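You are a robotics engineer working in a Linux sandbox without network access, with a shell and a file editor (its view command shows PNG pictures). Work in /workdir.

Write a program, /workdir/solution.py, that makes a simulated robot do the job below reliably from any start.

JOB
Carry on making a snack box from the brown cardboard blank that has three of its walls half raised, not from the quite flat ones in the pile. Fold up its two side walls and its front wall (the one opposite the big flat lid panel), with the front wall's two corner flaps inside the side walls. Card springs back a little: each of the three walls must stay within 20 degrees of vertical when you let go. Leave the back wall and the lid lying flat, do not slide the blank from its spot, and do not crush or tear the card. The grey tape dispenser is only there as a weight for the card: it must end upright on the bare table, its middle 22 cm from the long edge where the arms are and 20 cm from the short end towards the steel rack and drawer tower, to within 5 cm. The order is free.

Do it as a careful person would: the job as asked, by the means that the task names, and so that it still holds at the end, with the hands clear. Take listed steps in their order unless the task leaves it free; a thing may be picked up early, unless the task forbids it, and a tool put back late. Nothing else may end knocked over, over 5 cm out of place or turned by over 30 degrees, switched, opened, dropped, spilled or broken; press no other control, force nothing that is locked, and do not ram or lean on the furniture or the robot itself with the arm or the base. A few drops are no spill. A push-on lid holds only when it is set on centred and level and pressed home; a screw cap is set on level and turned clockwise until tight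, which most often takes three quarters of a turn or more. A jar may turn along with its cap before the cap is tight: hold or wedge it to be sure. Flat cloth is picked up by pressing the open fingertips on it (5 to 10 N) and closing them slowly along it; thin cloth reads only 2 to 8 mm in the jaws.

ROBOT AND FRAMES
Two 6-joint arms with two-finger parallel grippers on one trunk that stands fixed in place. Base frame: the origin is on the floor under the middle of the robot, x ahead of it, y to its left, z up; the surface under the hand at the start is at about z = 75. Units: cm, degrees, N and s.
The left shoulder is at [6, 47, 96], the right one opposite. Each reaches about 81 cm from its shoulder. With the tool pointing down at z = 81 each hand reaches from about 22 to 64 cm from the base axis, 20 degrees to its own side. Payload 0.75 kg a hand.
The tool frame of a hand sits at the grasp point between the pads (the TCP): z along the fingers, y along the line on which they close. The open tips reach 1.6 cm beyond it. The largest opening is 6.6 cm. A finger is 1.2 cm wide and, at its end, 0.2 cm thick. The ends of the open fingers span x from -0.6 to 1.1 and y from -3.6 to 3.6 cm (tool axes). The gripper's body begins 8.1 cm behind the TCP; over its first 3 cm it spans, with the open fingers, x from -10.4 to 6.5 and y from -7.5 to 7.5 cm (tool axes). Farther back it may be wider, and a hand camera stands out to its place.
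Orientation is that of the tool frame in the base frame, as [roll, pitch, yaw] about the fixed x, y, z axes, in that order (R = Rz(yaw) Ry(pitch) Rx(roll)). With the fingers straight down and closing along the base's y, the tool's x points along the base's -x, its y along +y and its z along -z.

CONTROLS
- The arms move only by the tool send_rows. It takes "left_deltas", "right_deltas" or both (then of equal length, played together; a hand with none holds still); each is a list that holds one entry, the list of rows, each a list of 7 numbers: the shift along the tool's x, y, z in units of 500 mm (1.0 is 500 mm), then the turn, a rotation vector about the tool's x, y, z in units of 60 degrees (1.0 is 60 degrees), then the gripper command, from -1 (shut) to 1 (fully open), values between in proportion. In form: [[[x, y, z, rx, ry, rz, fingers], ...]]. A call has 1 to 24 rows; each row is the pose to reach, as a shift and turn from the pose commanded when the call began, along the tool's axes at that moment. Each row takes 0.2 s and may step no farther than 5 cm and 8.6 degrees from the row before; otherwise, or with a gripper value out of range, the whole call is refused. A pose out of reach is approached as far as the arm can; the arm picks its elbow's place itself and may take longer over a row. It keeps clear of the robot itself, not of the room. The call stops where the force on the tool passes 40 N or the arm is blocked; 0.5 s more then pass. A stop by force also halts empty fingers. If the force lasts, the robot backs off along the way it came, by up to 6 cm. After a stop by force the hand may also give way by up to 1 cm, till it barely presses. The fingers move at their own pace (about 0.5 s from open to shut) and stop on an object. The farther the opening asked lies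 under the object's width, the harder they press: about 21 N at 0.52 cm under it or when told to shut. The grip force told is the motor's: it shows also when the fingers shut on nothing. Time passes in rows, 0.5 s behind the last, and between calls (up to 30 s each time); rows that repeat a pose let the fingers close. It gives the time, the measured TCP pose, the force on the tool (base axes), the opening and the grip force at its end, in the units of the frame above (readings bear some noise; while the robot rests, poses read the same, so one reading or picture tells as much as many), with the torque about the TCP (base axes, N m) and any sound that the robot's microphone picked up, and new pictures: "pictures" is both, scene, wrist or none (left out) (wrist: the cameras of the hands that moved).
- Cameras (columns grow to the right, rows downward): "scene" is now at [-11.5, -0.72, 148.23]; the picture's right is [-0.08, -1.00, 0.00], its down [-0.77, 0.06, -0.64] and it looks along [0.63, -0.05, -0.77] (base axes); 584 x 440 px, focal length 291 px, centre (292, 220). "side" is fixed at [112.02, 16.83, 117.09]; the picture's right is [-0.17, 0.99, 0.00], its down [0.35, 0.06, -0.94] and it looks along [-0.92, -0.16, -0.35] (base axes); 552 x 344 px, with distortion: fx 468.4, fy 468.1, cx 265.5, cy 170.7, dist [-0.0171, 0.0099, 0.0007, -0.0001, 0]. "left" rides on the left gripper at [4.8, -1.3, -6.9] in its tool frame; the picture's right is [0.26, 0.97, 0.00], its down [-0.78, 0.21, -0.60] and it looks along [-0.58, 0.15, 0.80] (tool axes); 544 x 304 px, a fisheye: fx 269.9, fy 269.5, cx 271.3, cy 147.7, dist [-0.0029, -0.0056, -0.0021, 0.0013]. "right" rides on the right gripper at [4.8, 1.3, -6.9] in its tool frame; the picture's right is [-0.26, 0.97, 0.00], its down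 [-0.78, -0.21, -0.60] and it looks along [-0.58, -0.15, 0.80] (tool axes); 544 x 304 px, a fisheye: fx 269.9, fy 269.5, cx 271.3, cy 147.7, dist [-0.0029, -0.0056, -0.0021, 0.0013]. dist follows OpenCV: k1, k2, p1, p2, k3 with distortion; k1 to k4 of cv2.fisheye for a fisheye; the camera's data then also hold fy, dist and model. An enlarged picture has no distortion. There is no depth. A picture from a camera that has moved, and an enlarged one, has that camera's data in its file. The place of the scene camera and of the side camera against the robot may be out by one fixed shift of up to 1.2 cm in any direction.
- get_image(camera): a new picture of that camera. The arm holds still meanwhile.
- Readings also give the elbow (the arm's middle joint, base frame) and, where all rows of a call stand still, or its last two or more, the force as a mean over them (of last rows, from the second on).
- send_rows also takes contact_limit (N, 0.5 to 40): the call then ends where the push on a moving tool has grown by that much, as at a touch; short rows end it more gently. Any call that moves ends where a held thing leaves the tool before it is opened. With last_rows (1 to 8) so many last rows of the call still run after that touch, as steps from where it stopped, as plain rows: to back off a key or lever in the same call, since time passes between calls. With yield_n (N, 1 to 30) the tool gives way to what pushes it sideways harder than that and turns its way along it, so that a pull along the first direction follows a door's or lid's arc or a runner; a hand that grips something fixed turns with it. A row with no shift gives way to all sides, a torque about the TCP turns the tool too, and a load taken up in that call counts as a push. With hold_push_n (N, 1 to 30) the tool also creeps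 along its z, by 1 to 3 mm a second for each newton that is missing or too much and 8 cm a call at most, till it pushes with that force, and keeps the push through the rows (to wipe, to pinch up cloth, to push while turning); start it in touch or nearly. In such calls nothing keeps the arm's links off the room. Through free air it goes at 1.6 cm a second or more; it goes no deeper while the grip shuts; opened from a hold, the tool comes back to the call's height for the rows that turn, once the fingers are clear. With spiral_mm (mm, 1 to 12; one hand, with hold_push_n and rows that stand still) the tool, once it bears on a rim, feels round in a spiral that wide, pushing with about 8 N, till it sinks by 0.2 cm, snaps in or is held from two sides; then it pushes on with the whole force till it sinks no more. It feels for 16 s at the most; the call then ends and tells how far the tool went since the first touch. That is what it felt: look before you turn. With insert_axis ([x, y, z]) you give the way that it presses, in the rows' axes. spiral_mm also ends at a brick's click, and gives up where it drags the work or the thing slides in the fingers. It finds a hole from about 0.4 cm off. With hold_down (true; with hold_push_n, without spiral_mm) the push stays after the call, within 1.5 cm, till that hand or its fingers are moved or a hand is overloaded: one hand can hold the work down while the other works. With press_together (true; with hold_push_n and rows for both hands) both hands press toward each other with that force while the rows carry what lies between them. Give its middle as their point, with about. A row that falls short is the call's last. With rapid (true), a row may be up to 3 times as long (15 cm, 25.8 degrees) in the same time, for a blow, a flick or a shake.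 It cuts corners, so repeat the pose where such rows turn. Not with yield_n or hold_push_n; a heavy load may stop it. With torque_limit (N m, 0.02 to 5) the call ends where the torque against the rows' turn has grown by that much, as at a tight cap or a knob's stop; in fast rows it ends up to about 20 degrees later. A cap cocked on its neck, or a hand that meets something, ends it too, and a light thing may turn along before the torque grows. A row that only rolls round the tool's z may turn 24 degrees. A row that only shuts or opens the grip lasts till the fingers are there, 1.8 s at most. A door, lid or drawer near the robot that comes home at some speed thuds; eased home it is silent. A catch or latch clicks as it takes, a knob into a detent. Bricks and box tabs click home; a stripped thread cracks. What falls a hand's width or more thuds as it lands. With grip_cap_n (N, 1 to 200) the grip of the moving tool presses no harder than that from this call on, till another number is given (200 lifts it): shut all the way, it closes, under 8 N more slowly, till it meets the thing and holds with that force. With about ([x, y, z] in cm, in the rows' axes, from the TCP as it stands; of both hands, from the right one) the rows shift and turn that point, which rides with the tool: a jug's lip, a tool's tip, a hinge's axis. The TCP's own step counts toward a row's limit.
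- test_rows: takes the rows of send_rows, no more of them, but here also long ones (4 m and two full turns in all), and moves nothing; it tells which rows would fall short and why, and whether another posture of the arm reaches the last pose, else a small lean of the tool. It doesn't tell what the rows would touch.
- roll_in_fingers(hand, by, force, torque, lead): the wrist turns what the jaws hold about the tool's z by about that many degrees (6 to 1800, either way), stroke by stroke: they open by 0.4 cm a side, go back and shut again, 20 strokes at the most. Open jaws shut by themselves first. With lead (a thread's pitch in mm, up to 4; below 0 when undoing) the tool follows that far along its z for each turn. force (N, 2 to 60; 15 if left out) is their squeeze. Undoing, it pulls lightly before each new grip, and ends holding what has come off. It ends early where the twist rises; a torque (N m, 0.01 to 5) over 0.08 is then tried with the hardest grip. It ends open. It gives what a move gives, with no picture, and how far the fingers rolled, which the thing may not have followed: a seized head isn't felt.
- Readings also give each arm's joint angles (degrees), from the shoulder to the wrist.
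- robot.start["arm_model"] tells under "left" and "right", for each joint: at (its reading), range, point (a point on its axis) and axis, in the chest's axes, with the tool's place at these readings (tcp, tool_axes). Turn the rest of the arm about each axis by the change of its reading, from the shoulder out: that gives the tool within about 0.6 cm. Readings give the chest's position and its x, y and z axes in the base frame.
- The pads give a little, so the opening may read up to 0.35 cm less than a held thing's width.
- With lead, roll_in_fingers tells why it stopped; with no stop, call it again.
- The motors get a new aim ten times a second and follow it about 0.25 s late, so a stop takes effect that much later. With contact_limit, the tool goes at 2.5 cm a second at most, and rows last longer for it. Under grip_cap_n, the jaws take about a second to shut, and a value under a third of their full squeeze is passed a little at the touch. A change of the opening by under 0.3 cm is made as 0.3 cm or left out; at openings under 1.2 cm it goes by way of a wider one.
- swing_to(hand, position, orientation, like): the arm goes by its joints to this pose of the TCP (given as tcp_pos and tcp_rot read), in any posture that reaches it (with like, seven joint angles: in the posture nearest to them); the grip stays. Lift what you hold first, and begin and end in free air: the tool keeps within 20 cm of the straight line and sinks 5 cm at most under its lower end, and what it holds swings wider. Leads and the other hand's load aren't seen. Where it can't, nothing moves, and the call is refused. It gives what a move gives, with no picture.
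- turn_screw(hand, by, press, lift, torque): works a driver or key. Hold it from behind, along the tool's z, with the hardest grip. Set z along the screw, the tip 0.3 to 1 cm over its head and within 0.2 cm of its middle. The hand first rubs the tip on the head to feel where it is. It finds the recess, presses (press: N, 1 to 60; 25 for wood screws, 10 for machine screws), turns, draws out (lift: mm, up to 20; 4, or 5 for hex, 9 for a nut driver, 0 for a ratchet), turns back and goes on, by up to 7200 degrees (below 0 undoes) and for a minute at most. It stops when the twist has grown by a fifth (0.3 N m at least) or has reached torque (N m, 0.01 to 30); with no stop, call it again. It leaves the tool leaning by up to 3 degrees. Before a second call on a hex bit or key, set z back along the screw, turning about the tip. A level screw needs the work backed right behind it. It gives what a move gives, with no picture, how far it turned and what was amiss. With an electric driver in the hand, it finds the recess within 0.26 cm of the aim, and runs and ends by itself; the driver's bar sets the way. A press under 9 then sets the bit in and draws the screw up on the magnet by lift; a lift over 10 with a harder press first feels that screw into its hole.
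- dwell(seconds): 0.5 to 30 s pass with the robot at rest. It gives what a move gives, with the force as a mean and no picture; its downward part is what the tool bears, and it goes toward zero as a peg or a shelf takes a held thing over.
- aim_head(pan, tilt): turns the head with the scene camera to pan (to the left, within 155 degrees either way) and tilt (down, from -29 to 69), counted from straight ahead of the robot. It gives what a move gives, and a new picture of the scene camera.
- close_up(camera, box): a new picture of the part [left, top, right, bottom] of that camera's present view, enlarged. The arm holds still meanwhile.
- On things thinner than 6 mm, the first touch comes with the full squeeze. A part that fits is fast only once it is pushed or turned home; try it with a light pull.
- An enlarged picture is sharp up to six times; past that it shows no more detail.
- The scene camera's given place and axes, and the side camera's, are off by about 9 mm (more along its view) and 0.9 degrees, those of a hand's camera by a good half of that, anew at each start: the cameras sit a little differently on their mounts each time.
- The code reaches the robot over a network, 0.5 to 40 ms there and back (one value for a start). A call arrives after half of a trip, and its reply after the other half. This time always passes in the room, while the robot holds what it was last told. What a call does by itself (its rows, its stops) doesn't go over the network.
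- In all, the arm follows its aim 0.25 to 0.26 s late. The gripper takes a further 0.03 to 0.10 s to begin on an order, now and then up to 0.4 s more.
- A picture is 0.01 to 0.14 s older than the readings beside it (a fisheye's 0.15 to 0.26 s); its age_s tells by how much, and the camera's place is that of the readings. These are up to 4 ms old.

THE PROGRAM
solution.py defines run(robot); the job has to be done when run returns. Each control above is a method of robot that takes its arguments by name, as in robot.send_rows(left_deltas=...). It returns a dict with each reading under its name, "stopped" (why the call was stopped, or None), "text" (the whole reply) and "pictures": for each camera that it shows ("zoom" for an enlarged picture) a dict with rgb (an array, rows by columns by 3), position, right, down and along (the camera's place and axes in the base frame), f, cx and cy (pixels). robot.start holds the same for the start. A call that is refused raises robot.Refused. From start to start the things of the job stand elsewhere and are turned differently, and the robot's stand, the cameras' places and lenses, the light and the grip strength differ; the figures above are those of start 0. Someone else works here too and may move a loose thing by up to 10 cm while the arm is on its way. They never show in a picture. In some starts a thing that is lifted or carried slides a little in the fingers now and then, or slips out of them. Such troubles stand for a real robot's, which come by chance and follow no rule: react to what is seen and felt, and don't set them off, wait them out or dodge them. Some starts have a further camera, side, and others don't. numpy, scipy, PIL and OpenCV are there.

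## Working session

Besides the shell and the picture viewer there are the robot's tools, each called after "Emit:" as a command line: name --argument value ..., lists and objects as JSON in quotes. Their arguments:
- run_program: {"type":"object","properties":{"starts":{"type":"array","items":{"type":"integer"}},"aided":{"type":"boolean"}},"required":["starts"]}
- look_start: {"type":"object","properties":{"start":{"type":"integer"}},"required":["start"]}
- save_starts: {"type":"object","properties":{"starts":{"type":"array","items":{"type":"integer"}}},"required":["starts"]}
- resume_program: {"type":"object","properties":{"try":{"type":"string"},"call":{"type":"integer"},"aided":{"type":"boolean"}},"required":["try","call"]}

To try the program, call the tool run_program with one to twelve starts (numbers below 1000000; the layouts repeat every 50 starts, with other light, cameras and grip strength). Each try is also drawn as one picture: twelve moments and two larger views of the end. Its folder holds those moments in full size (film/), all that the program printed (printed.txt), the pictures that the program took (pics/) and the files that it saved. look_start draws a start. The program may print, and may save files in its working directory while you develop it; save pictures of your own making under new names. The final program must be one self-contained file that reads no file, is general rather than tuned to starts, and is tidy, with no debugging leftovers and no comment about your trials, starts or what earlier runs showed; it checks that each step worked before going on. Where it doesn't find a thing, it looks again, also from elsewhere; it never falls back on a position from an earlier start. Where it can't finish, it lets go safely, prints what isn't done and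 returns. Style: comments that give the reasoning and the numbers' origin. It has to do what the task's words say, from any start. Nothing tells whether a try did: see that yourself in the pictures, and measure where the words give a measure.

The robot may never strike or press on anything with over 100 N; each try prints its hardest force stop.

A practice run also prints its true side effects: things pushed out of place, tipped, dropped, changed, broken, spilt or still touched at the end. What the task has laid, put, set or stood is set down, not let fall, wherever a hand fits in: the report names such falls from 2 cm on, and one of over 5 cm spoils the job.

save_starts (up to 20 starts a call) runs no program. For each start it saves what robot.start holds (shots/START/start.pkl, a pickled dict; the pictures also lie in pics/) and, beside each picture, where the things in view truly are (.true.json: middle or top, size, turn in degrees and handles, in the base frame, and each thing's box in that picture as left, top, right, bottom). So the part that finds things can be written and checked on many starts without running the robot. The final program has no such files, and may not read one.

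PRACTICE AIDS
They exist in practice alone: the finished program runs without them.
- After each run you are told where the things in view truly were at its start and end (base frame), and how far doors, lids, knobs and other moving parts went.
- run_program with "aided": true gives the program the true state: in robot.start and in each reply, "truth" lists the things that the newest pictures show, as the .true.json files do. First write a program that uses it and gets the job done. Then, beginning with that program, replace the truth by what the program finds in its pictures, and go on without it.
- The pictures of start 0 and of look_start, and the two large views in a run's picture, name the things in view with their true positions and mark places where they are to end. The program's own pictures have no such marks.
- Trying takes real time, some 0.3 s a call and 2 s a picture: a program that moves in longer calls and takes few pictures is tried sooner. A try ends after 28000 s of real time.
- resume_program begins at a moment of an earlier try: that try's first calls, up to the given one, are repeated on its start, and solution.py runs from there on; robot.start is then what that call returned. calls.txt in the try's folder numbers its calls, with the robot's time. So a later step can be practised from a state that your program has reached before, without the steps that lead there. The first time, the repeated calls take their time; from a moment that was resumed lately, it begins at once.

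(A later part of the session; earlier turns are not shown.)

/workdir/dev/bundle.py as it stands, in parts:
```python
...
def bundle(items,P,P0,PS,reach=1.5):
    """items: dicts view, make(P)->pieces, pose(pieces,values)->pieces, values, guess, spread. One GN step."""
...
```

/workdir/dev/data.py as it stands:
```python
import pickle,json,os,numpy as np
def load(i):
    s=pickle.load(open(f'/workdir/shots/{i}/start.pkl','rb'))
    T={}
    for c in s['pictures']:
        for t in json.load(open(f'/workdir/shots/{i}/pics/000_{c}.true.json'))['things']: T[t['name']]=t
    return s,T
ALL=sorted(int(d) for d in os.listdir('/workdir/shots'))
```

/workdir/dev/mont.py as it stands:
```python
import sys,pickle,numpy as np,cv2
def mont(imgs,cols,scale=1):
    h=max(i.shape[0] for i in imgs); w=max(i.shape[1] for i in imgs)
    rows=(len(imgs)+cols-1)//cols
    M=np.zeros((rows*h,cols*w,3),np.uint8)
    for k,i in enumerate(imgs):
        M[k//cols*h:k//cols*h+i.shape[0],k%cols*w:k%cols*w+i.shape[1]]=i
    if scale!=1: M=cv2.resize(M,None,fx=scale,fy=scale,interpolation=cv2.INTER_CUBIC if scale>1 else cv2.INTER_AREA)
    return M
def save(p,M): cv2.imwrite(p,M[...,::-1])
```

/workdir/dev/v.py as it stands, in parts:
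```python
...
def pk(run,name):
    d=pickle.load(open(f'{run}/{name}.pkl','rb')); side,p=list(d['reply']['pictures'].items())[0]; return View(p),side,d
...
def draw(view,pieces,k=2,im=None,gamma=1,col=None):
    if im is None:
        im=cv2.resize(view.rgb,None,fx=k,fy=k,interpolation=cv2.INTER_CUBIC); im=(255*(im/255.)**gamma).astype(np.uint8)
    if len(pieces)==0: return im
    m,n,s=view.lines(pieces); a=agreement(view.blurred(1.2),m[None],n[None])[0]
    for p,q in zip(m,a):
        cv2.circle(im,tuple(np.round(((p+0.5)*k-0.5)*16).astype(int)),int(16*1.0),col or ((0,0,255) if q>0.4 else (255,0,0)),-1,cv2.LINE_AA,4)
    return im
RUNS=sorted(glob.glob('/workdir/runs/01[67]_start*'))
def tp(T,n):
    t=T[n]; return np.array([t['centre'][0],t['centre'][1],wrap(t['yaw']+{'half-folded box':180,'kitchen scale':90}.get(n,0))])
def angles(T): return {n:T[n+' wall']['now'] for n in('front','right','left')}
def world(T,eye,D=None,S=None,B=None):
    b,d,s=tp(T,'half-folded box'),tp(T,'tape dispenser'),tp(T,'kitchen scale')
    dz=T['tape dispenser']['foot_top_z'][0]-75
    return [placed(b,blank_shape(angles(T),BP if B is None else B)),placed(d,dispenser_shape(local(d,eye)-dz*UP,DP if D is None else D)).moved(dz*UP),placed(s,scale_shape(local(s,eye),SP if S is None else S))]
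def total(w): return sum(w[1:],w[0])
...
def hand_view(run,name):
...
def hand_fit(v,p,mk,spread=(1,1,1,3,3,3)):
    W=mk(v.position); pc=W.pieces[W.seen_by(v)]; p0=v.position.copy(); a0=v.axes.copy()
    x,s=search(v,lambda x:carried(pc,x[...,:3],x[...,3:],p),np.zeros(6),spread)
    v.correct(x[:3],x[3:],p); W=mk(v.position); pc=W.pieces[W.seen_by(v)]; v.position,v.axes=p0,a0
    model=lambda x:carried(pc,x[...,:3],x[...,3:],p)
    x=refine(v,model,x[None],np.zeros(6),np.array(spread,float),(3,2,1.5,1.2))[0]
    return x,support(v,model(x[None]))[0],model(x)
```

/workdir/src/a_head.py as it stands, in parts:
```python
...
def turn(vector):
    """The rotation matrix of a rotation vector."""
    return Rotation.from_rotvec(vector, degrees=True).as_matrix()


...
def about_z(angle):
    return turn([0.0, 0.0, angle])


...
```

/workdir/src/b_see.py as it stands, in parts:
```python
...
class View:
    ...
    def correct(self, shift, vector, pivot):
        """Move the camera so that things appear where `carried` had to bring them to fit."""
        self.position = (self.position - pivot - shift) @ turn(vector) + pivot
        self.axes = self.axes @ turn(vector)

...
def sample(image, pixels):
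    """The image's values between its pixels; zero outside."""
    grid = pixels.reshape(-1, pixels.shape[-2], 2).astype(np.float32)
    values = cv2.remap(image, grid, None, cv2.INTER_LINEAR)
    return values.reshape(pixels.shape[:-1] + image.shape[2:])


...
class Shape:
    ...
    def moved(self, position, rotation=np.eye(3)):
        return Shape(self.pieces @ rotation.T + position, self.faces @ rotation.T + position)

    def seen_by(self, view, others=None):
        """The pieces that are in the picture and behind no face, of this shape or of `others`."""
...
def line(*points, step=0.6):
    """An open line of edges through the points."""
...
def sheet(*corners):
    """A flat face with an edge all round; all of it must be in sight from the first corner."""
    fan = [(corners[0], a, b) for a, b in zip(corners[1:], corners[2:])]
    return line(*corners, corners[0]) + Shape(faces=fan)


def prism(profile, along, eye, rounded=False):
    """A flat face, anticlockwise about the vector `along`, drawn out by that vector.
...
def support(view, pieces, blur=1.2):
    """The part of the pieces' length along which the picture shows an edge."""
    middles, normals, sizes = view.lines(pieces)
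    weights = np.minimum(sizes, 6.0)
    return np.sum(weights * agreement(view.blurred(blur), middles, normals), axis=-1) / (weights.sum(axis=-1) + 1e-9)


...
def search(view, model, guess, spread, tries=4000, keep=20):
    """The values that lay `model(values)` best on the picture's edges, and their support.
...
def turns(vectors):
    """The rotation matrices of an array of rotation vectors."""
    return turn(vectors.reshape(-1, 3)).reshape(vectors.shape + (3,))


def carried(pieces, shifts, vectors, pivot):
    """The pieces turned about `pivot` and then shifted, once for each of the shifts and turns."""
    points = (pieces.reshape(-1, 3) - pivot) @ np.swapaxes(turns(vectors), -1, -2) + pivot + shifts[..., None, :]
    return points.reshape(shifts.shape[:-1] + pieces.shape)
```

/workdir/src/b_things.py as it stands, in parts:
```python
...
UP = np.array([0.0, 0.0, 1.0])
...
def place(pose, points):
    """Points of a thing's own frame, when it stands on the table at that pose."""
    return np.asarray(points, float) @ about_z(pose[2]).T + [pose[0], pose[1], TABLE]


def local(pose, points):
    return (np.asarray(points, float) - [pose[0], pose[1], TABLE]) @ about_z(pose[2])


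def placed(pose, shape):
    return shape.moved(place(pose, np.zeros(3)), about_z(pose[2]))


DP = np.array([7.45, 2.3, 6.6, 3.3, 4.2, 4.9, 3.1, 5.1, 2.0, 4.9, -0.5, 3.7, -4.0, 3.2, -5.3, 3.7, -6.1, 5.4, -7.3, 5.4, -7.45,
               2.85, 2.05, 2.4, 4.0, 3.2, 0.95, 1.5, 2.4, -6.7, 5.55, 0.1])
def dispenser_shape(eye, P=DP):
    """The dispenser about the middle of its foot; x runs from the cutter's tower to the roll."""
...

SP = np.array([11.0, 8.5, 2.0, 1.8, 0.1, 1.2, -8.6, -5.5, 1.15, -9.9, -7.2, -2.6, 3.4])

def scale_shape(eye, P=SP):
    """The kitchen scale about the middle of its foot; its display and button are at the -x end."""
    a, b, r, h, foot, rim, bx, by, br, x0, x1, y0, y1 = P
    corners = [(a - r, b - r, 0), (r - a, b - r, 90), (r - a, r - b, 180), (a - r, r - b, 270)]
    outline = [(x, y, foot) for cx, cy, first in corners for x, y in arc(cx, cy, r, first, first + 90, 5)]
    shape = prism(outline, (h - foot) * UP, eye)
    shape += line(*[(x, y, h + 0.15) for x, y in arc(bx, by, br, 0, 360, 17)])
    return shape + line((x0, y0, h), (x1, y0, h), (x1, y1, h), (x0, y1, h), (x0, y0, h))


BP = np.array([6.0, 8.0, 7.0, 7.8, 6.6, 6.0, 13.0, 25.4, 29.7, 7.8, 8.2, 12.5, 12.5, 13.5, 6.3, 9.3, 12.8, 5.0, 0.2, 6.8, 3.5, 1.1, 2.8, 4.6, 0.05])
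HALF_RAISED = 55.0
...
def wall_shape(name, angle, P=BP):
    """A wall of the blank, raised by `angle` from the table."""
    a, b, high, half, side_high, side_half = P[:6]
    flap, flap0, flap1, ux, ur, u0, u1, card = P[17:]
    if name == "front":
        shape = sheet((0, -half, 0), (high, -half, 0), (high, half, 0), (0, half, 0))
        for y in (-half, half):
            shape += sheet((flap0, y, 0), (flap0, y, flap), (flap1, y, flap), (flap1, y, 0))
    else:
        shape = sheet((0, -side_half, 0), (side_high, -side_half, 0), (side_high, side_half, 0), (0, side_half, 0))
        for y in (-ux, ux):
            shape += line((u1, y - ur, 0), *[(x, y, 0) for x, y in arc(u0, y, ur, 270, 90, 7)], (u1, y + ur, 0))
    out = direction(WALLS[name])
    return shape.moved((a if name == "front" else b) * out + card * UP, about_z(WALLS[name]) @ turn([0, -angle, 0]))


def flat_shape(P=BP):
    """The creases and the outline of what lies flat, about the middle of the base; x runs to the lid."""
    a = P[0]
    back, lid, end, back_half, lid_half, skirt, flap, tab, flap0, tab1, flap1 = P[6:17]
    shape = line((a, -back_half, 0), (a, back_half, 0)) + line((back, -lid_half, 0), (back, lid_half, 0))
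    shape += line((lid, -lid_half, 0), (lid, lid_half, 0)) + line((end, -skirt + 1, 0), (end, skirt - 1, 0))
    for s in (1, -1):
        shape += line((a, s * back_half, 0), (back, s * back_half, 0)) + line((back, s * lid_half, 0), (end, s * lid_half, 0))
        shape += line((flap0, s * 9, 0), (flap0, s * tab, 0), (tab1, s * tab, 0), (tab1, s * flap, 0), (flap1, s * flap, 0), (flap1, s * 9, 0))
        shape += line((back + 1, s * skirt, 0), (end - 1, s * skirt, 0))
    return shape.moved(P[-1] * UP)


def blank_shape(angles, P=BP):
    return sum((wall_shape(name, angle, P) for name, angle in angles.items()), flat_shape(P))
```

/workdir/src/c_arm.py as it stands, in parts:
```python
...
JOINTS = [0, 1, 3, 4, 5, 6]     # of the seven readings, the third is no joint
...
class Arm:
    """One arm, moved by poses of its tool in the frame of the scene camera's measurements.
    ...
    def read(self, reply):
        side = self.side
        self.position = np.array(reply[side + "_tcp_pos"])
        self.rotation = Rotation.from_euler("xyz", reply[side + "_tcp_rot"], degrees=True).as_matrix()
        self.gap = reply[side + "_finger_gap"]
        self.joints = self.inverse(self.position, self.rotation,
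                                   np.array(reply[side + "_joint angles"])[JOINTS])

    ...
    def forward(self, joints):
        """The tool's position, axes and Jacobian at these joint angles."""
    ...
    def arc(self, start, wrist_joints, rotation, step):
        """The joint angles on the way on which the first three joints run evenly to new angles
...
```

View /workdir/view/s.png

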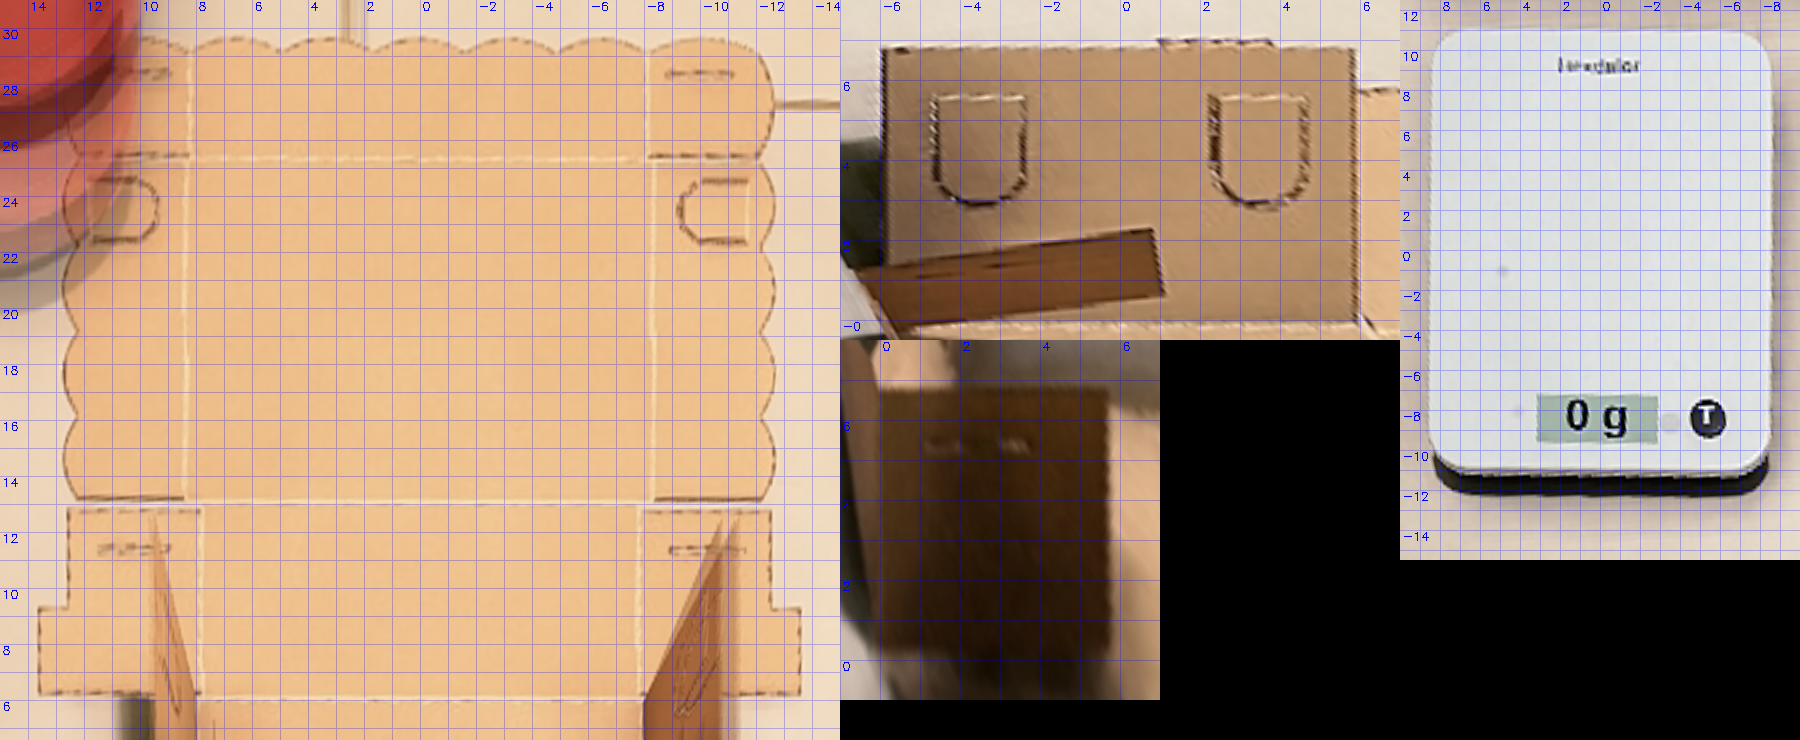

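```bash
cd /workdir; python3 - <<'E'
s=open('src/b_things.py').read()
s=s.replace("BP = np.array([6.0, 8.0, 7.0, 7.8, 6.6, 6.0, 13.0, 25.4, 29.7, 7.8, 8.2, 12.5, 12.5, 13.5, 6.3, 9.3, 12.8, 5.0, 0.2, 6.8, 3.5, 1.1, 2.8, 4.6, 0.05])",
"BP = np.array([6.0, 8.0, 7.0, 7.8, 6.8, 5.9, 13.05, 25.4, 29.3, 7.8, 8.3, 12.2, 12.55, 13.55, 6.3, 9.3, 12.8, 5.6, 0.25, 6.75, 3.5, 1.15, 4.05, 5.55, 0.05, 0.4])")
s=s.replace("flap, flap0, flap1, ux, ur, u0, u1, card = P[17:]","flap, flap0, flap1, ux, ur, u0, u1, card = P[17:25]")
s=s.replace("(u1, y + ur, 0))\n","(u1, y + ur, 0), (u1, y - ur, 0))\n")
a=s.index("    shape += line((lid, -lid_half, 0)"); b=s.index("def blank_shape")
s=s[:a]+'''    shape += line((lid, -skirt, 0), (lid, skirt, 0)) + scallops((end, lid_half, 0), (end, -lid_half, 0), 5, (P[25], 0, 0))
    for s in (1, -1):
        shape += line((a, s * back_half, 0), (back, s * back_half, 0)) + line((back, s * lid_half, 0), (end, s * lid_half, 0))
        shape += line((flap0, s * back_half, 0), (flap0, s * tab, 0), (tab1, s * tab, 0), (tab1, s * flap, 0), (flap1, s * flap, 0))
        shape += line((back, s * lid_half, 0), (back, s * skirt, 0)) + scallops((back + 0.1, s * skirt, 0), (lid - 0.1, s * skirt, 0), 4, (0, s * P[25], 0))
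    return shape.moved(P[24] * UP)


def scallops(start, end, count, bulge):
    parts = np.linspace(0, 1, 5 * count + 1)
    return line(*(np.linspace(start, end, len(parts)) + np.outer(1 - (2 * (parts * count % 1) - 1) ** 2, bulge)), step=1.0)


'''+s[b:]
s=s.replace("-8.6, -5.5, 1.15, -9.9, -7.2, -2.6, 3.4]","-8.6, -5.5, 0.9, -9.7, -7.3, -2.9, 3.1]").replace("0.1, 1.2, -8.6","0.1, 0.1, -8.6")
s=s.replace("shape = prism(outline, (h - foot) * UP, eye)","shape = prism(outline, (h - foot) * UP, eye)")
open('src/b_things.py','w').write(s)
E
cat > /tmp/a.py <<'E'
exec(open('/workdir/dev/v.py').read()); exec(open('/workdir/dev/bundle.py').read())
import random; random.seed(1)
names=['look_front','look_right','look_left','look_scale','pick1_top','pick1_far','pick1_near','pick2_top','pick2_far','pick2_near','blank0','blank3','table3','table1']
jobs=[(r,n) for n in names for r in random.sample(RUNS,6) if os.path.exists(f'{r}/{n}.pkl') and not (r[-2:] in('t8','35') and 'pick2' in n)]
P0=np.r_[BP,DP,SP]; nb,nd=len(BP),len(DP); PS=np.r_[np.full(nb,.15),np.full(nd,.2),np.full(len(SP),.15)]; PS[[0,1]]=0.02; PS[[nb+nd,nb+nd+1]]=0.05; PS[24]=.02
P=P0.copy(); items=[]
import functools
for run,name in jobs:
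    if name[:4] in('look','pick'):
        v,side,d,p,R=hand_view(run,name); x,s,pc=hand_fit(v,p,lambda eye: total(world(d['truth'],eye))); v.correct(x[:3],x[3:],p); piv=p
    else:
        v,side,d=pk(run,name); W=total(world(d['truth'],v.position)); pc=W.pieces[W.seen_by(v)]; piv=pc.mean((0,1))
        x,s=search(v,lambda x: carried(pc,x[...,:3],x[...,3:],piv),np.zeros(6),[1.5,1.5,1,.6,.6,.6]); v.correct(x[:3],x[3:],piv)
    items.append(dict(view=v,T=d['truth'],piv=piv,guess=np.zeros(12),values=np.zeros(12),spread=np.r_[1,1,1,1,1,1,.04,.04,.3,.04,.04,.3],name=run[-7:]+name))
def prep(it,P):
    T=it['T']; v=it['view']; b,d,s=tp(T,'half-folded box'),tp(T,'tape dispenser'),tp(T,'kitchen scale'); dz=T['tape dispenser']['foot_top_z'][0]-75
    f=[functools.lru_cache(3)(g) for g in (lambda Q:placed(b,blank_shape(angles(T),np.array(Q))),lambda Q:placed(d,dispenser_shape(local(d,v.position),np.array(Q))).moved(dz*UP),lambda Q:placed(s,scale_shape(local(s,v.position),np.array(Q))))]
    parts=lambda P:[f[0](tuple(P[:nb])),f[1](tuple(P[nb:nb+nd])),f[2](tuple(P[nb+nd:]))]
    w=parts(P); vis=total(w).seen_by(v); who=np.concatenate([np.full(len(x.pieces),i) for i,x in enumerate(w)])[vis]
    it['make']=lambda P: total(parts(P)).pieces[vis]; it['who']=who
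    def pose(pc,x):
        o=np.broadcast_to(pc,x.shape[:-1]+pc.shape).copy()
        for i,c in((1,d),(2,s)):
            y=x[...,3+3*i:6+3*i]; o[...,who==i,:,:]=carried(pc[who==i],y*[1,1,0],y*[0,0,1],place(c,[0,0,0]))
        Rm=turns(x[...,3:6]); return np.einsum('...ij,...mkj->...mki',Rm,o-it['piv'])+it['piv']+x[...,None,None,:3]
    it['pose']=pose
for reach in(3,2.5,2,2,1.5,1.5,1.2):
    for it in items: prep(it,P)
    P,e,sd=bundle(items,P,P0,PS,reach); print(e,np.mean([support(it['view'],it['pose'](it['make'](P0*0+P),it['values'])[None])[0] for it in items if prep(it,P) is None]),flush=True)
for nm,a,b in(('BP',0,nb),('DP',nb,nb+nd),('SP',nb+nd,len(P))): print(nm,'=',[round(float(x),2) for x in P[a:b]]); print('  d',(P-P0)[a:b])
pickle.dump(P,open('/tmp/P.pkl','wb'))
save('view/s.png',mont([draw(it['view'],it['pose'](it['make'](P),it['values']),1.6) for it in [next(i for i in items if n in i['name']) for n in('look_right','look_scale','pick1_far','pick2_far')]],2))
E
time python3 /tmp/a.py
```

```text
1.186292433495457 0.5665544247866358
0.8872436480790399 0.5727089791925035
0.7507727396747509 0.578860733165078
0.7337405852914586 0.5829754229522381
0.6342913739532301 0.5876479848102496
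0.621024544352602 0.5898249854436264
0.555378947724422 0.5914578479039394
BP = [6.03, 8.0, 6.88, 7.82, 6.86, 5.88, 13.02, 25.27, 29.11, 7.78, 8.33, 12.28, 12.63, 13.7, 6.15, 9.33, 12.8, 5.87, 0.1, 6.76, 3.52, 1.12, 3.95, 5.64, 0.05, 0.51]
  d [ 0.03 -0.   -0.12  0.02  0.06 -0.02 -0.03 -0.13 -0.19 -0.02  0.03  0.08  0.08  0.15 -0.15  0.03  0.    0.27 -0.15  0.01  0.02 -0.03 -0.1   0.09 -0.    0.11]
DP = [7.3, 2.16, 6.64, 3.28, 4.07, 4.63, 3.1, 4.85, 2.18, 4.49, -0.4, 3.37, -3.99, 2.92, -5.36, 3.79, -6.0, 5.41, -7.44, 5.31, -7.43, 2.81, 1.79, 2.61, 3.84, 3.28, 0.97, 1.61, 2.31, -6.7, 5.62, -0.03]
  d [-0.15 -0.14  0.04 -0.02 -0.13 -0.27 -0.   -0.25  0.18 -0.41  0.1  -0.33  0.01 -0.28 -0.06  0.09  0.1   0.01 -0.14 -0.09  0.02 -0.04 -0.26  0.21 -0.16  0.08  0.02  0.11 -0.09 -0.    0.07 -0.13]
SP = [11.19, 8.48, 2.23, 1.49, 0.26, 0.1, -8.52, -5.49, 0.93, -9.61, -7.25, -2.95, 3.1]
  d [ 0.19 -0.02  0.23 -0.31  0.16  0.    0.08  0.01  0.03  0.09  0.05 -0.05 -0.  ]
real	8m42.815s
user	10m43.452s
sys	0m2.158s
```

View /workdir/view/s.png

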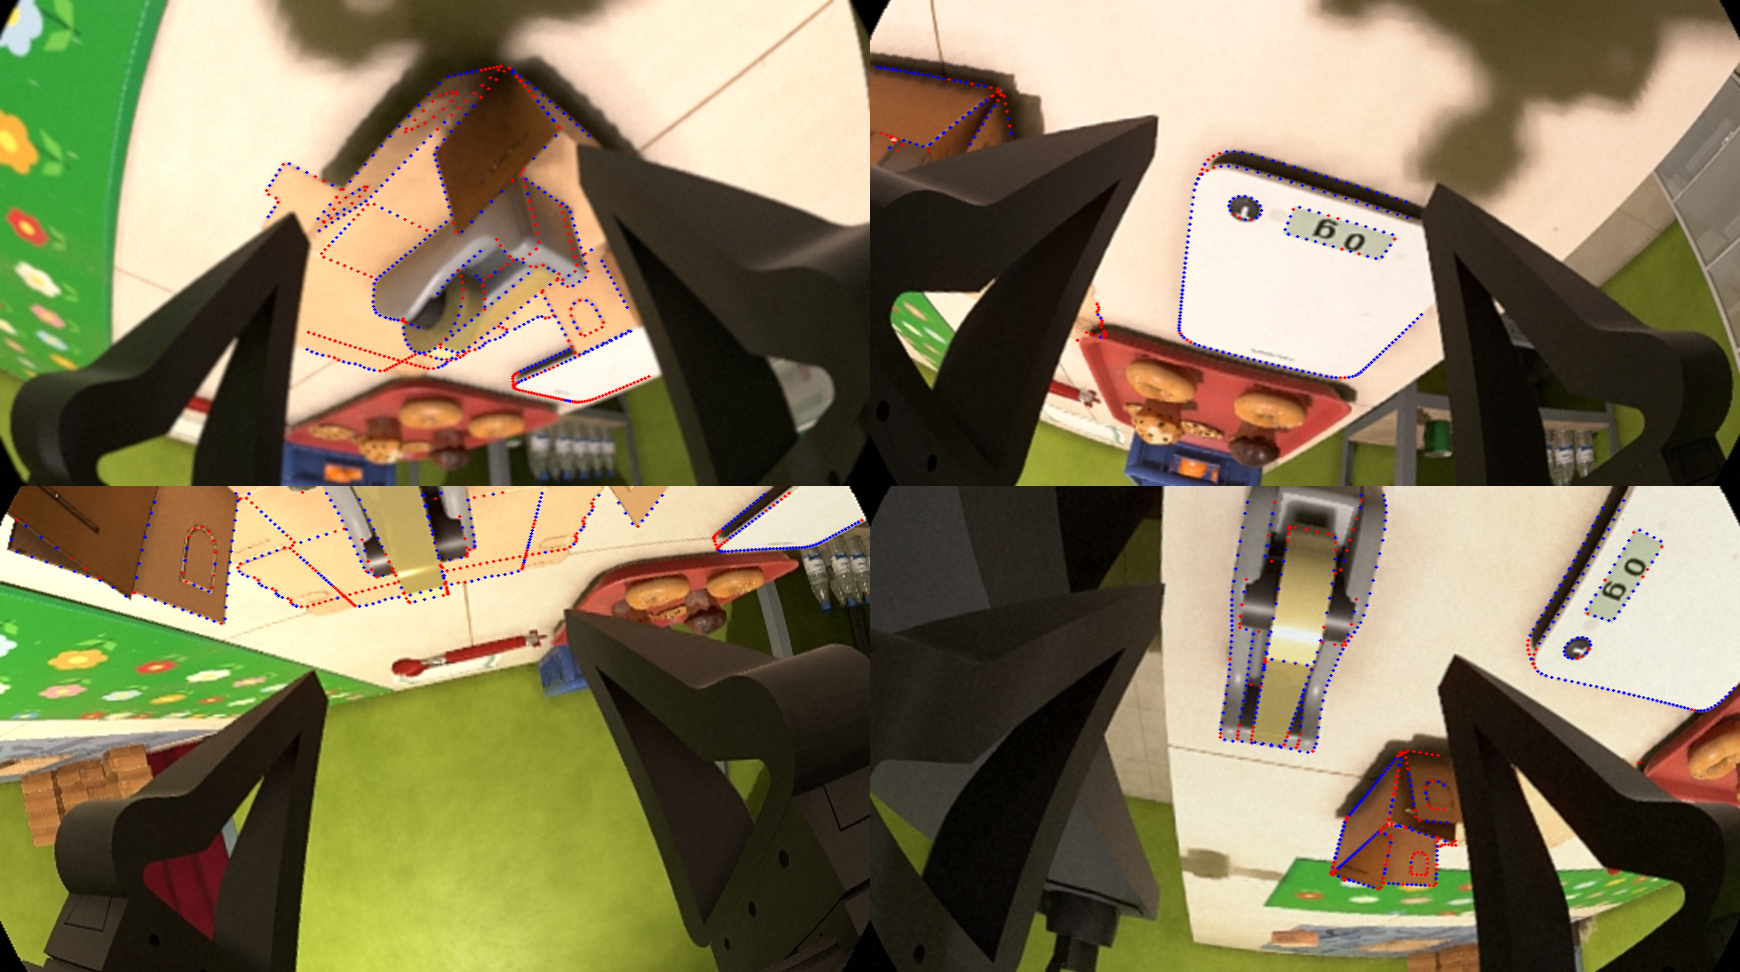

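```bash
cd /workdir; cat > src/b_things.py <<'E'


# ---------------------------------------------------------------- the things
# A thing's pose is [x, y, heading]. All sizes were measured in pictures taken from many sides.

TABLE = 75.0
UP = np.array([0.0, 0.0, 1.0])


def direction(heading):
    return about_z(heading)[:, 0]


def place(pose, points=(0.0, 0.0, 0.0)):
    """Points of a thing's own frame, when it stands on the table at that pose."""
    return np.asarray(points, float) @ about_z(pose[2]).T + [pose[0], pose[1], TABLE]


def local(pose, points):
    return (np.asarray(points, float) - place(pose)) @ about_z(pose[2])


def placed(pose, shape):
    return shape.moved(place(pose), about_z(pose[2]))


def block(x_from, x_to, y_from, y_to, heights=(0.0,)):
    return np.array([(x, y, z) for z in heights
                     for x, y in ((x_from, y_from), (x_to, y_from), (x_to, y_to), (x_from, y_to))])


# The dispenser, about the middle of its foot; x runs from the cutter's tower to the roll.
DISPENSER_HALF = 7.5, 2.9
AXLE, ROLL_RADIUS, ROLL_WIDTH, HUB_RADIUS = (2.6, 3.85), 3.28, 1.9, 1.6
CHEEK = [(0, 0), (7.3, 0), (7.3, 2.15), (6.65, 3.3), (4.05, 4.65), (3.1, 4.85), (2.2, 4.5), (-0.4, 3.35),
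         (-4.0, 2.9), (-5.35, 3.8), (-6.0, 5.4), (-7.45, 5.3), (-7.45, 0)]


def dispenser_shape(eye):
    def across(profile, left, right, rounded=True):
        return prism([(x, left, z) for x, z in profile], np.array([0.0, right - left, 0.0]), eye, rounded)

    tower, floor = [(-7.4, 0), (-6, 0), (-6, 5.35), (-7.4, 5.25)], [(-6, 0), (7.2, 0), (7.2, 1.9), (-6, 1.9)]
    body = across(CHEEK, 2.8, 1.8) + across(CHEEK, -1.8, -2.8) + across(tower, 1.8, -1.8) + across(floor, 1.8, -1.8)
    roll = across(arc(*AXLE, ROLL_RADIUS, 0, 350, 36), 0.97, -0.97, rounded=False)
    hub = across(arc(*AXLE, HUB_RADIUS, 0, 340, 18), 2.3, -2.3)
    tape = sheet((2.03, 0.97, 7.08), (2.03, -0.97, 7.08), (-6.7, -0.97, 5.6), (-6.7, 0.97, 5.6))
    return body + roll + hub + tape


# The kitchen scale, about the middle of its foot; its display and button are at the -x end.
SCALE_HALF, SCALE_HEIGHT = (11.0, 8.5), 1.8


def scale_shape(eye):
    x, y, radius = SCALE_HALF[0] - 2.15, SCALE_HALF[1] - 2.2, 2.2
    corners = (x, y, 0), (-x, y, 90), (-x, -y, 180), (x, -y, 270)
    outline = [(*point, 0.25) for *middle, first in corners for point in arc(*middle, radius, first, first + 90, 5)]
    button = line(*[(*point, 1.95) for point in arc(-8.6, -5.5, 0.92, 0, 360, 17)])
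    display = sheet(*block(-9.7, -7.35, -2.95, 3.1, [SCALE_HEIGHT]))
    return prism(outline, 1.35 * UP, eye) + button + display       # the rims are bevelled


# The blank, about the middle of its base; x runs from the front wall to the lid.
# Of each wall: the way in which it leans out, and how far from the middle its hinge lies.
WALLS = {"front": (180.0, 6.0), "right": (-90.0, 8.0), "left": (90.0, 8.0)}
WALL_HEIGHT, HALF_RAISED = 6.87, 55.0


def wall_shape(name, angle):
    """A wall, raised by `angle` from the table, with its corner flaps or its locking tongues."""
    if name == "front":
        shape = sheet(*block(0, WALL_HEIGHT, -7.8, 7.8))
        for y in (-7.8, 7.8):
            shape += sheet((0.1, y, 0), (0.1, y, 5.85), (6.75, y, 5.85), (6.75, y, 0))
    else:
        shape = sheet(*block(0, WALL_HEIGHT, -5.9, 5.9))
        for y in (-3.5, 3.5):
            tongue = [(5.65, y - 1.12), *arc(3.95, y, 1.12, 270, 90, 7), (5.65, y + 1.12), (5.65, y - 1.12)]
            shape += line(*[(*point, 0) for point in tongue])
    outward, hinge = WALLS[name]
    return shape.moved(hinge * direction(outward) + 0.05 * UP, about_z(outward) @ turn([0, -angle, 0]))


def scallops(start, end, count, bulge):
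    parts = np.linspace(0, 1, 5 * count + 1)
    humps = 1 - (2 * (parts * count % 1) - 1) ** 2
    return line(*(np.linspace(start, end, len(parts)) + np.outer(humps, bulge)), step=1.0)


def flat_shape():
    """The creases and the outline of what lies flat: the back wall with its flaps, and the lid."""
    shape = scallops((29.1, 8.33, 0), (29.1, -8.33, 0), 5, (0.5, 0, 0))
    for x, half in ((6.0, 7.8), (13.0, 12.3), (25.3, 12.3)):
        shape += line((x, -half, 0), (x, half, 0))
    for side in (1, -1):
        flap = [(13, 7.8), (6.15, 7.8), (6.15, 13.7), (9.3, 13.7), (9.3, 12.6), (12.8, 12.6)]
        shape += line(*[(x, side * y, 0) for x, y in flap]) + line((13, side * 8.33, 0), (29.1, side * 8.33, 0))
        shape += scallops((13.1, side * 12.3, 0), (25.2, side * 12.3, 0), 4, (0, side * 0.5, 0))
    return shape.moved(0.05 * UP)


def blank_shape(angles):
    return sum((wall_shape(name, angle) for name, angle in angles.items()), flat_shape())
E
python3 - <<'E'
s=open('/workdir/dev/v.py').read()
s=s.replace(",BP if B is None else B","").replace(",DP if D is None else D","").replace(",SP if S is None else S","")
open('/workdir/dev/v.py','w').write(s)
E
cat > /tmp/a.py <<'E'
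exec(open('/workdir/dev/v.py').read())
out=[]
for run in RUNS[int(sys.argv[1])::2]:
  for name in ['look_front','look_right','look_left','look_scale','pick1_top','pick1_far','pick1_near','pick1_at','pick2_top','pick2_far','pick2_near','pick2_at','put2_after']:
    if not os.path.exists(f'{run}/{name}.pkl'): continue
    v,side,d,p,R=hand_view(run,name)
    x,s,pc=hand_fit(v,p,lambda eye: total(world(d['truth'],eye)))
    v.correct(x[:3],x[3:],p); w=world(d['truth'],v.position); W=total(w); sup=[]
    for i,part in enumerate(w):
        pc=part.pieces[part.seen_by(v,W)]; sup.append((len(pc),float(support(v,pc[None])[0]) if len(pc) else 0))
    out.append(dict(run=run,name=name,side=side,x=x,s=s,p=p,R=R,q=np.array(d['last'][side+'_joint angles'])[JOINTS],sup=sup,disp=tp(d['truth'],'tape dispenser'),t=d['last']['time_s']))
pickle.dump(out,open(f'/tmp/fits{sys.argv[1]}.pkl','wb'))
E
export OMP_NUM_THREADS=1 OPENBLAS_NUM_THREADS=1; python3 /tmp/a.py 0 & python3 /tmp/a.py 1; wait
cat > /tmp/b.py <<'E'
exec(open('/workdir/dev/v.py').read())
F=pickle.load(open('/tmp/fits0.pkl','rb'))+pickle.load(open('/tmp/fits1.pkl','rb'))
class Rb: start=load(0)[0]
A={s:Arm(Rb,s) for s in('left','right')}
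for n in dict.fromkeys(f['name'] for f in F):
    G=[f for f in F if f['name']==n]; print(n.ljust(11),'support',np.percentile([f['s'] for f in G],[0,50]),'disp',np.sort([f['sup'][1][1] for f in G])[:4],'mean',-np.mean([f['x'] for f in G],0))
for run in RUNS:
  for side in('right','left'):
    G=[f for f in F if f['run']==run and f['side']==side and f['s']>0.45 and f['name'][-2:]!='at']
    J=np.array([A[side].forward(f['q'])[2] for f in G]); d=np.array([np.r_[-turn(f['x'][3:]).T@f['x'][:3],-f['x'][3:]] for f in G]); W=np.array([1,1,1,.25,.25,.25])
    dq=np.linalg.lstsq((J*W[:,None]).reshape(-1,6),(d*W).ravel(),rcond=None)[0]; r=d-J@dq; c=d-d.mean(0)
    rms=lambda r:'%.2f %.2f'%(np.sqrt((r[:,:3]**2).sum(1).mean()),np.sqrt((r[:,3:]**2).sum(1).mean()))
    print(run[-7:],side[0],len(G),'joint',dq.round(1),rms(r),'const',rms(c))
for f in F:
    if f['run'][-2:] in('t8','35') and 'pick2' in f['name']: print(f['name'],f['t'],f['p'],f['disp'],f['s'],f['sup'][1],f['x'])
E
python3 /tmp/b.py
```

```text
look_front  support [0.47 0.52] disp [0.46 0.48 0.48 0.48] mean [ 0.03  0.08  0.01  0.24 -0.02  0.02]
look_right  support [0.48 0.52] disp [0.52 0.53 0.54 0.54] mean [ 0.01  0.1   0.    0.02 -0.19 -0.05]
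look_left   support [0.49 0.55] disp [0.52 0.53 0.53 0.55] mean [ 0.05 -0.05 -0.12  0.51 -0.45  0.71]
look_scale  support [0.52 0.61] disp [0.   0.3  0.34 0.43] mean [ 0.21  0.16  0.15  0.95  0.01 -0.51]
pick1_top   support [0.49 0.55] disp [0.54 0.55 0.56 0.56] mean [-0.02  0.04  0.06  0.13  0.03 -0.05]
pick1_far   support [0.43 0.53] disp [0.46 0.47 0.54 0.54] mean [-0.07  0.08  0.04  0.12  0.03 -0.01]
pick1_near  support [0.51 0.57] disp [0.52 0.54 0.55 0.55] mean [-0.04  0.09  0.03  0.13  0.01 -0.08]
pick1_at    support [0.2  0.58] disp [0.33 0.47 0.48 0.52] mean [-0.14  0.21  0.03  0.2   0.08 -0.17]
pick2_top   support [0.54 0.58] disp [0.49 0.55 0.55 0.55] mean [ 0.07  0.06 -0.09  0.47 -0.44  0.4 ]
pick2_far   support [0.29 0.57] disp [0.05 0.19 0.54 0.58] mean [ 0.09 -0.08 -0.08  0.49 -0.21  0.28]
pick2_near  support [0.53 0.59] disp [0.6  0.62 0.62 0.62] mean [-0.02 -0.05 -0.16  0.36 -0.52  0.41]
pick2_at    support [0.52 0.57] disp [0.56 0.57 0.58 0.59] mean [-0.02 -0.09 -0.13  0.56 -0.52  0.51]
put2_after  support [0.54 0.56] disp [0.57 0.59 0.6  0.6 ] mean [ 0.05 -0.11 -0.06 -0.01 -0.83  0.98]
start24 r 5 joint [-1.2 -0.7  0.8  3.5 -0.4 -1.4] 0.10 0.21 const 0.60 1.15
start24 l 6 joint [-0.2 -0.4  0.6  0.8 -0.8  0.5] 0.12 0.32 const 0.10 0.51
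start25 r 5 joint [ 0.3 -0.2  0.1 -0.4 -0.4  1.5] 0.11 0.29 const 0.17 0.54
start25 l 5 joint [-1.1  1.  -1.2 -0.4  3.6  0.6] 0.18 0.55 const 0.32 0.66
start12 r 5 joint [-0.6  0.5 -1.   0.7  2.1  1.9] 0.12 0.61 const 0.32 1.33
start12 l 5 joint [-0.5 -0.6  0.9  2.4 -1.8  1.1] 0.16 0.39 const 0.20 0.45
start13 r 5 joint [ 0.1 -0.9  1.3  1.  -2.1 -2.1] 0.12 0.42 const 0.32 1.50
start13 l 4 joint [-1.2 -0.5  0.5  3.6 -0.5  1.6] 0.12 0.34 const 0.27 0.67
start16 r 5 joint [-0.8 -0.1  0.1  1.7  0.   1.6] 0.07 0.23 const 0.18 0.46
start16 l 5 joint [ 1.1  0.5 -0.5 -3.3 -0.2 -2.3] 0.11 0.39 const 0.35 0.73
_start2 r 5 joint [ 2.2  0.7 -0.8 -5.6  0.   2.9] 0.11 0.37 const 0.59 1.24
_start2 l 6 joint [ 0.3  0.2 -0.1 -1.6  0.2  3.8] 0.10 0.38 const 0.20 0.63
start30 r 5 joint [ 0.7 -0.6  1.2 -0.1 -2.6 -2.8] 0.16 0.34 const 0.30 1.06
start30 l 5 joint [ 0.2 -0.2  0.6  0.  -1.5  2. ] 0.12 0.44 const 0.07 0.28
start35 r 4 joint [ 0.8  0.1 -0.2 -2.   0.1 -1.8] 0.11 0.29 const 0.34 0.60
start35 l 4 joint [ 2.3 -0.8  1.6 -4.2 -4.1  5.2] 0.24 0.50 const 0.30 0.70
_start4 r 4 joint [ 0.3  0.2 -0.4 -0.8  0.3  0.8] 0.08 0.32 const 0.16 0.39
_start4 l 6 joint [ 1.   0.4 -0.2 -2.7 -0.2 -0.6] 0.22 0.55 const 0.35 0.55
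start41 r 5 joint [-0.1  0.4 -0.7  0.5  0.9 -3. ] 0.06 0.19 const 0.12 0.87
start41 l 6 joint [-0.7 -0.6  0.6  2.4 -1.1  0.3] 0.21 0.52 const 0.16 0.69
_start5 r 5 joint [ 1.1  0.5 -0.6 -3.1  0.4  3.3] 0.09 0.20 const 0.23 0.97
_start5 l 6 joint [ 0.6  0.8 -1.3 -2.4  1.9 -2.5] 0.14 0.36 const 0.27 0.76
_start8 r 5 joint [-2.  -1.1  1.5  5.3 -1.2  0.4] 0.15 0.21 const 0.36 0.92
_start8 l 3 joint [ 0.3  1.2 -1.6 -3.   2.7  0.5] 0.19 0.42 const 0.23 0.65
pick2_top 112.0 [34.78 21.44 93.27] [35.4 12.6 93. ] 0.5840810946548065 (242, 0.5799569598124303) [-0.09  0.59  0.19 -1.2   4.37 -1.64]
pick2_far 113.4 [34.74 20.77 89.15] [39.9  7.5 84. ] 0.3549628596660361 (213, 0.05296748970987928) [ 0.01  0.51 -0.12 -1.73  2.66 -1.42]
pick2_near 117.9 [39.82  9.64 84.76] [40.3  7.2 82. ] 0.5311069800278435 (145, 0.5997096932465469) [ 0.42  0.81  0.28 -0.77  3.78 -1.6 ]
pick2_at 119.9 [40.02  9.65 82.16] [40.3  7.2 82. ] 0.524715224252319 (147, 0.5753781610518147) [ 0.49  0.88  0.26 -1.24  3.78 -1.59]
pick2_top 110.2 [31.73 15.01 93.28] [30.9  6.1 85. ] 0.5672432214483482 (242, 0.5498427656757929) [-0.19 -0.6   0.47 -3.68  0.24  1.53]
pick2_far 111.6 [31.45 14.37 89.08] [33.2  3.7 84. ] 0.2942462229278998 (233, 0.18506917244667695) [-0.75  0.34  0.49 -3.38 -1.45  2.86]
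pick2_near 115.4 [33.31  5.98 84.44] [36.9 -0.1 86. ] 0.592881232699168 (189, 0.6171452020345524) [ 0.03 -0.3   0.56 -3.34 -0.24  2.09]
pick2_at 117.4 [33.38  5.75 82.95] [36.9 -0.1 86. ] 0.619273583157989 (183, 0.618546373446387) [ 0.1  -0.34  0.57 -3.34 -0.15  2.1 ]
```

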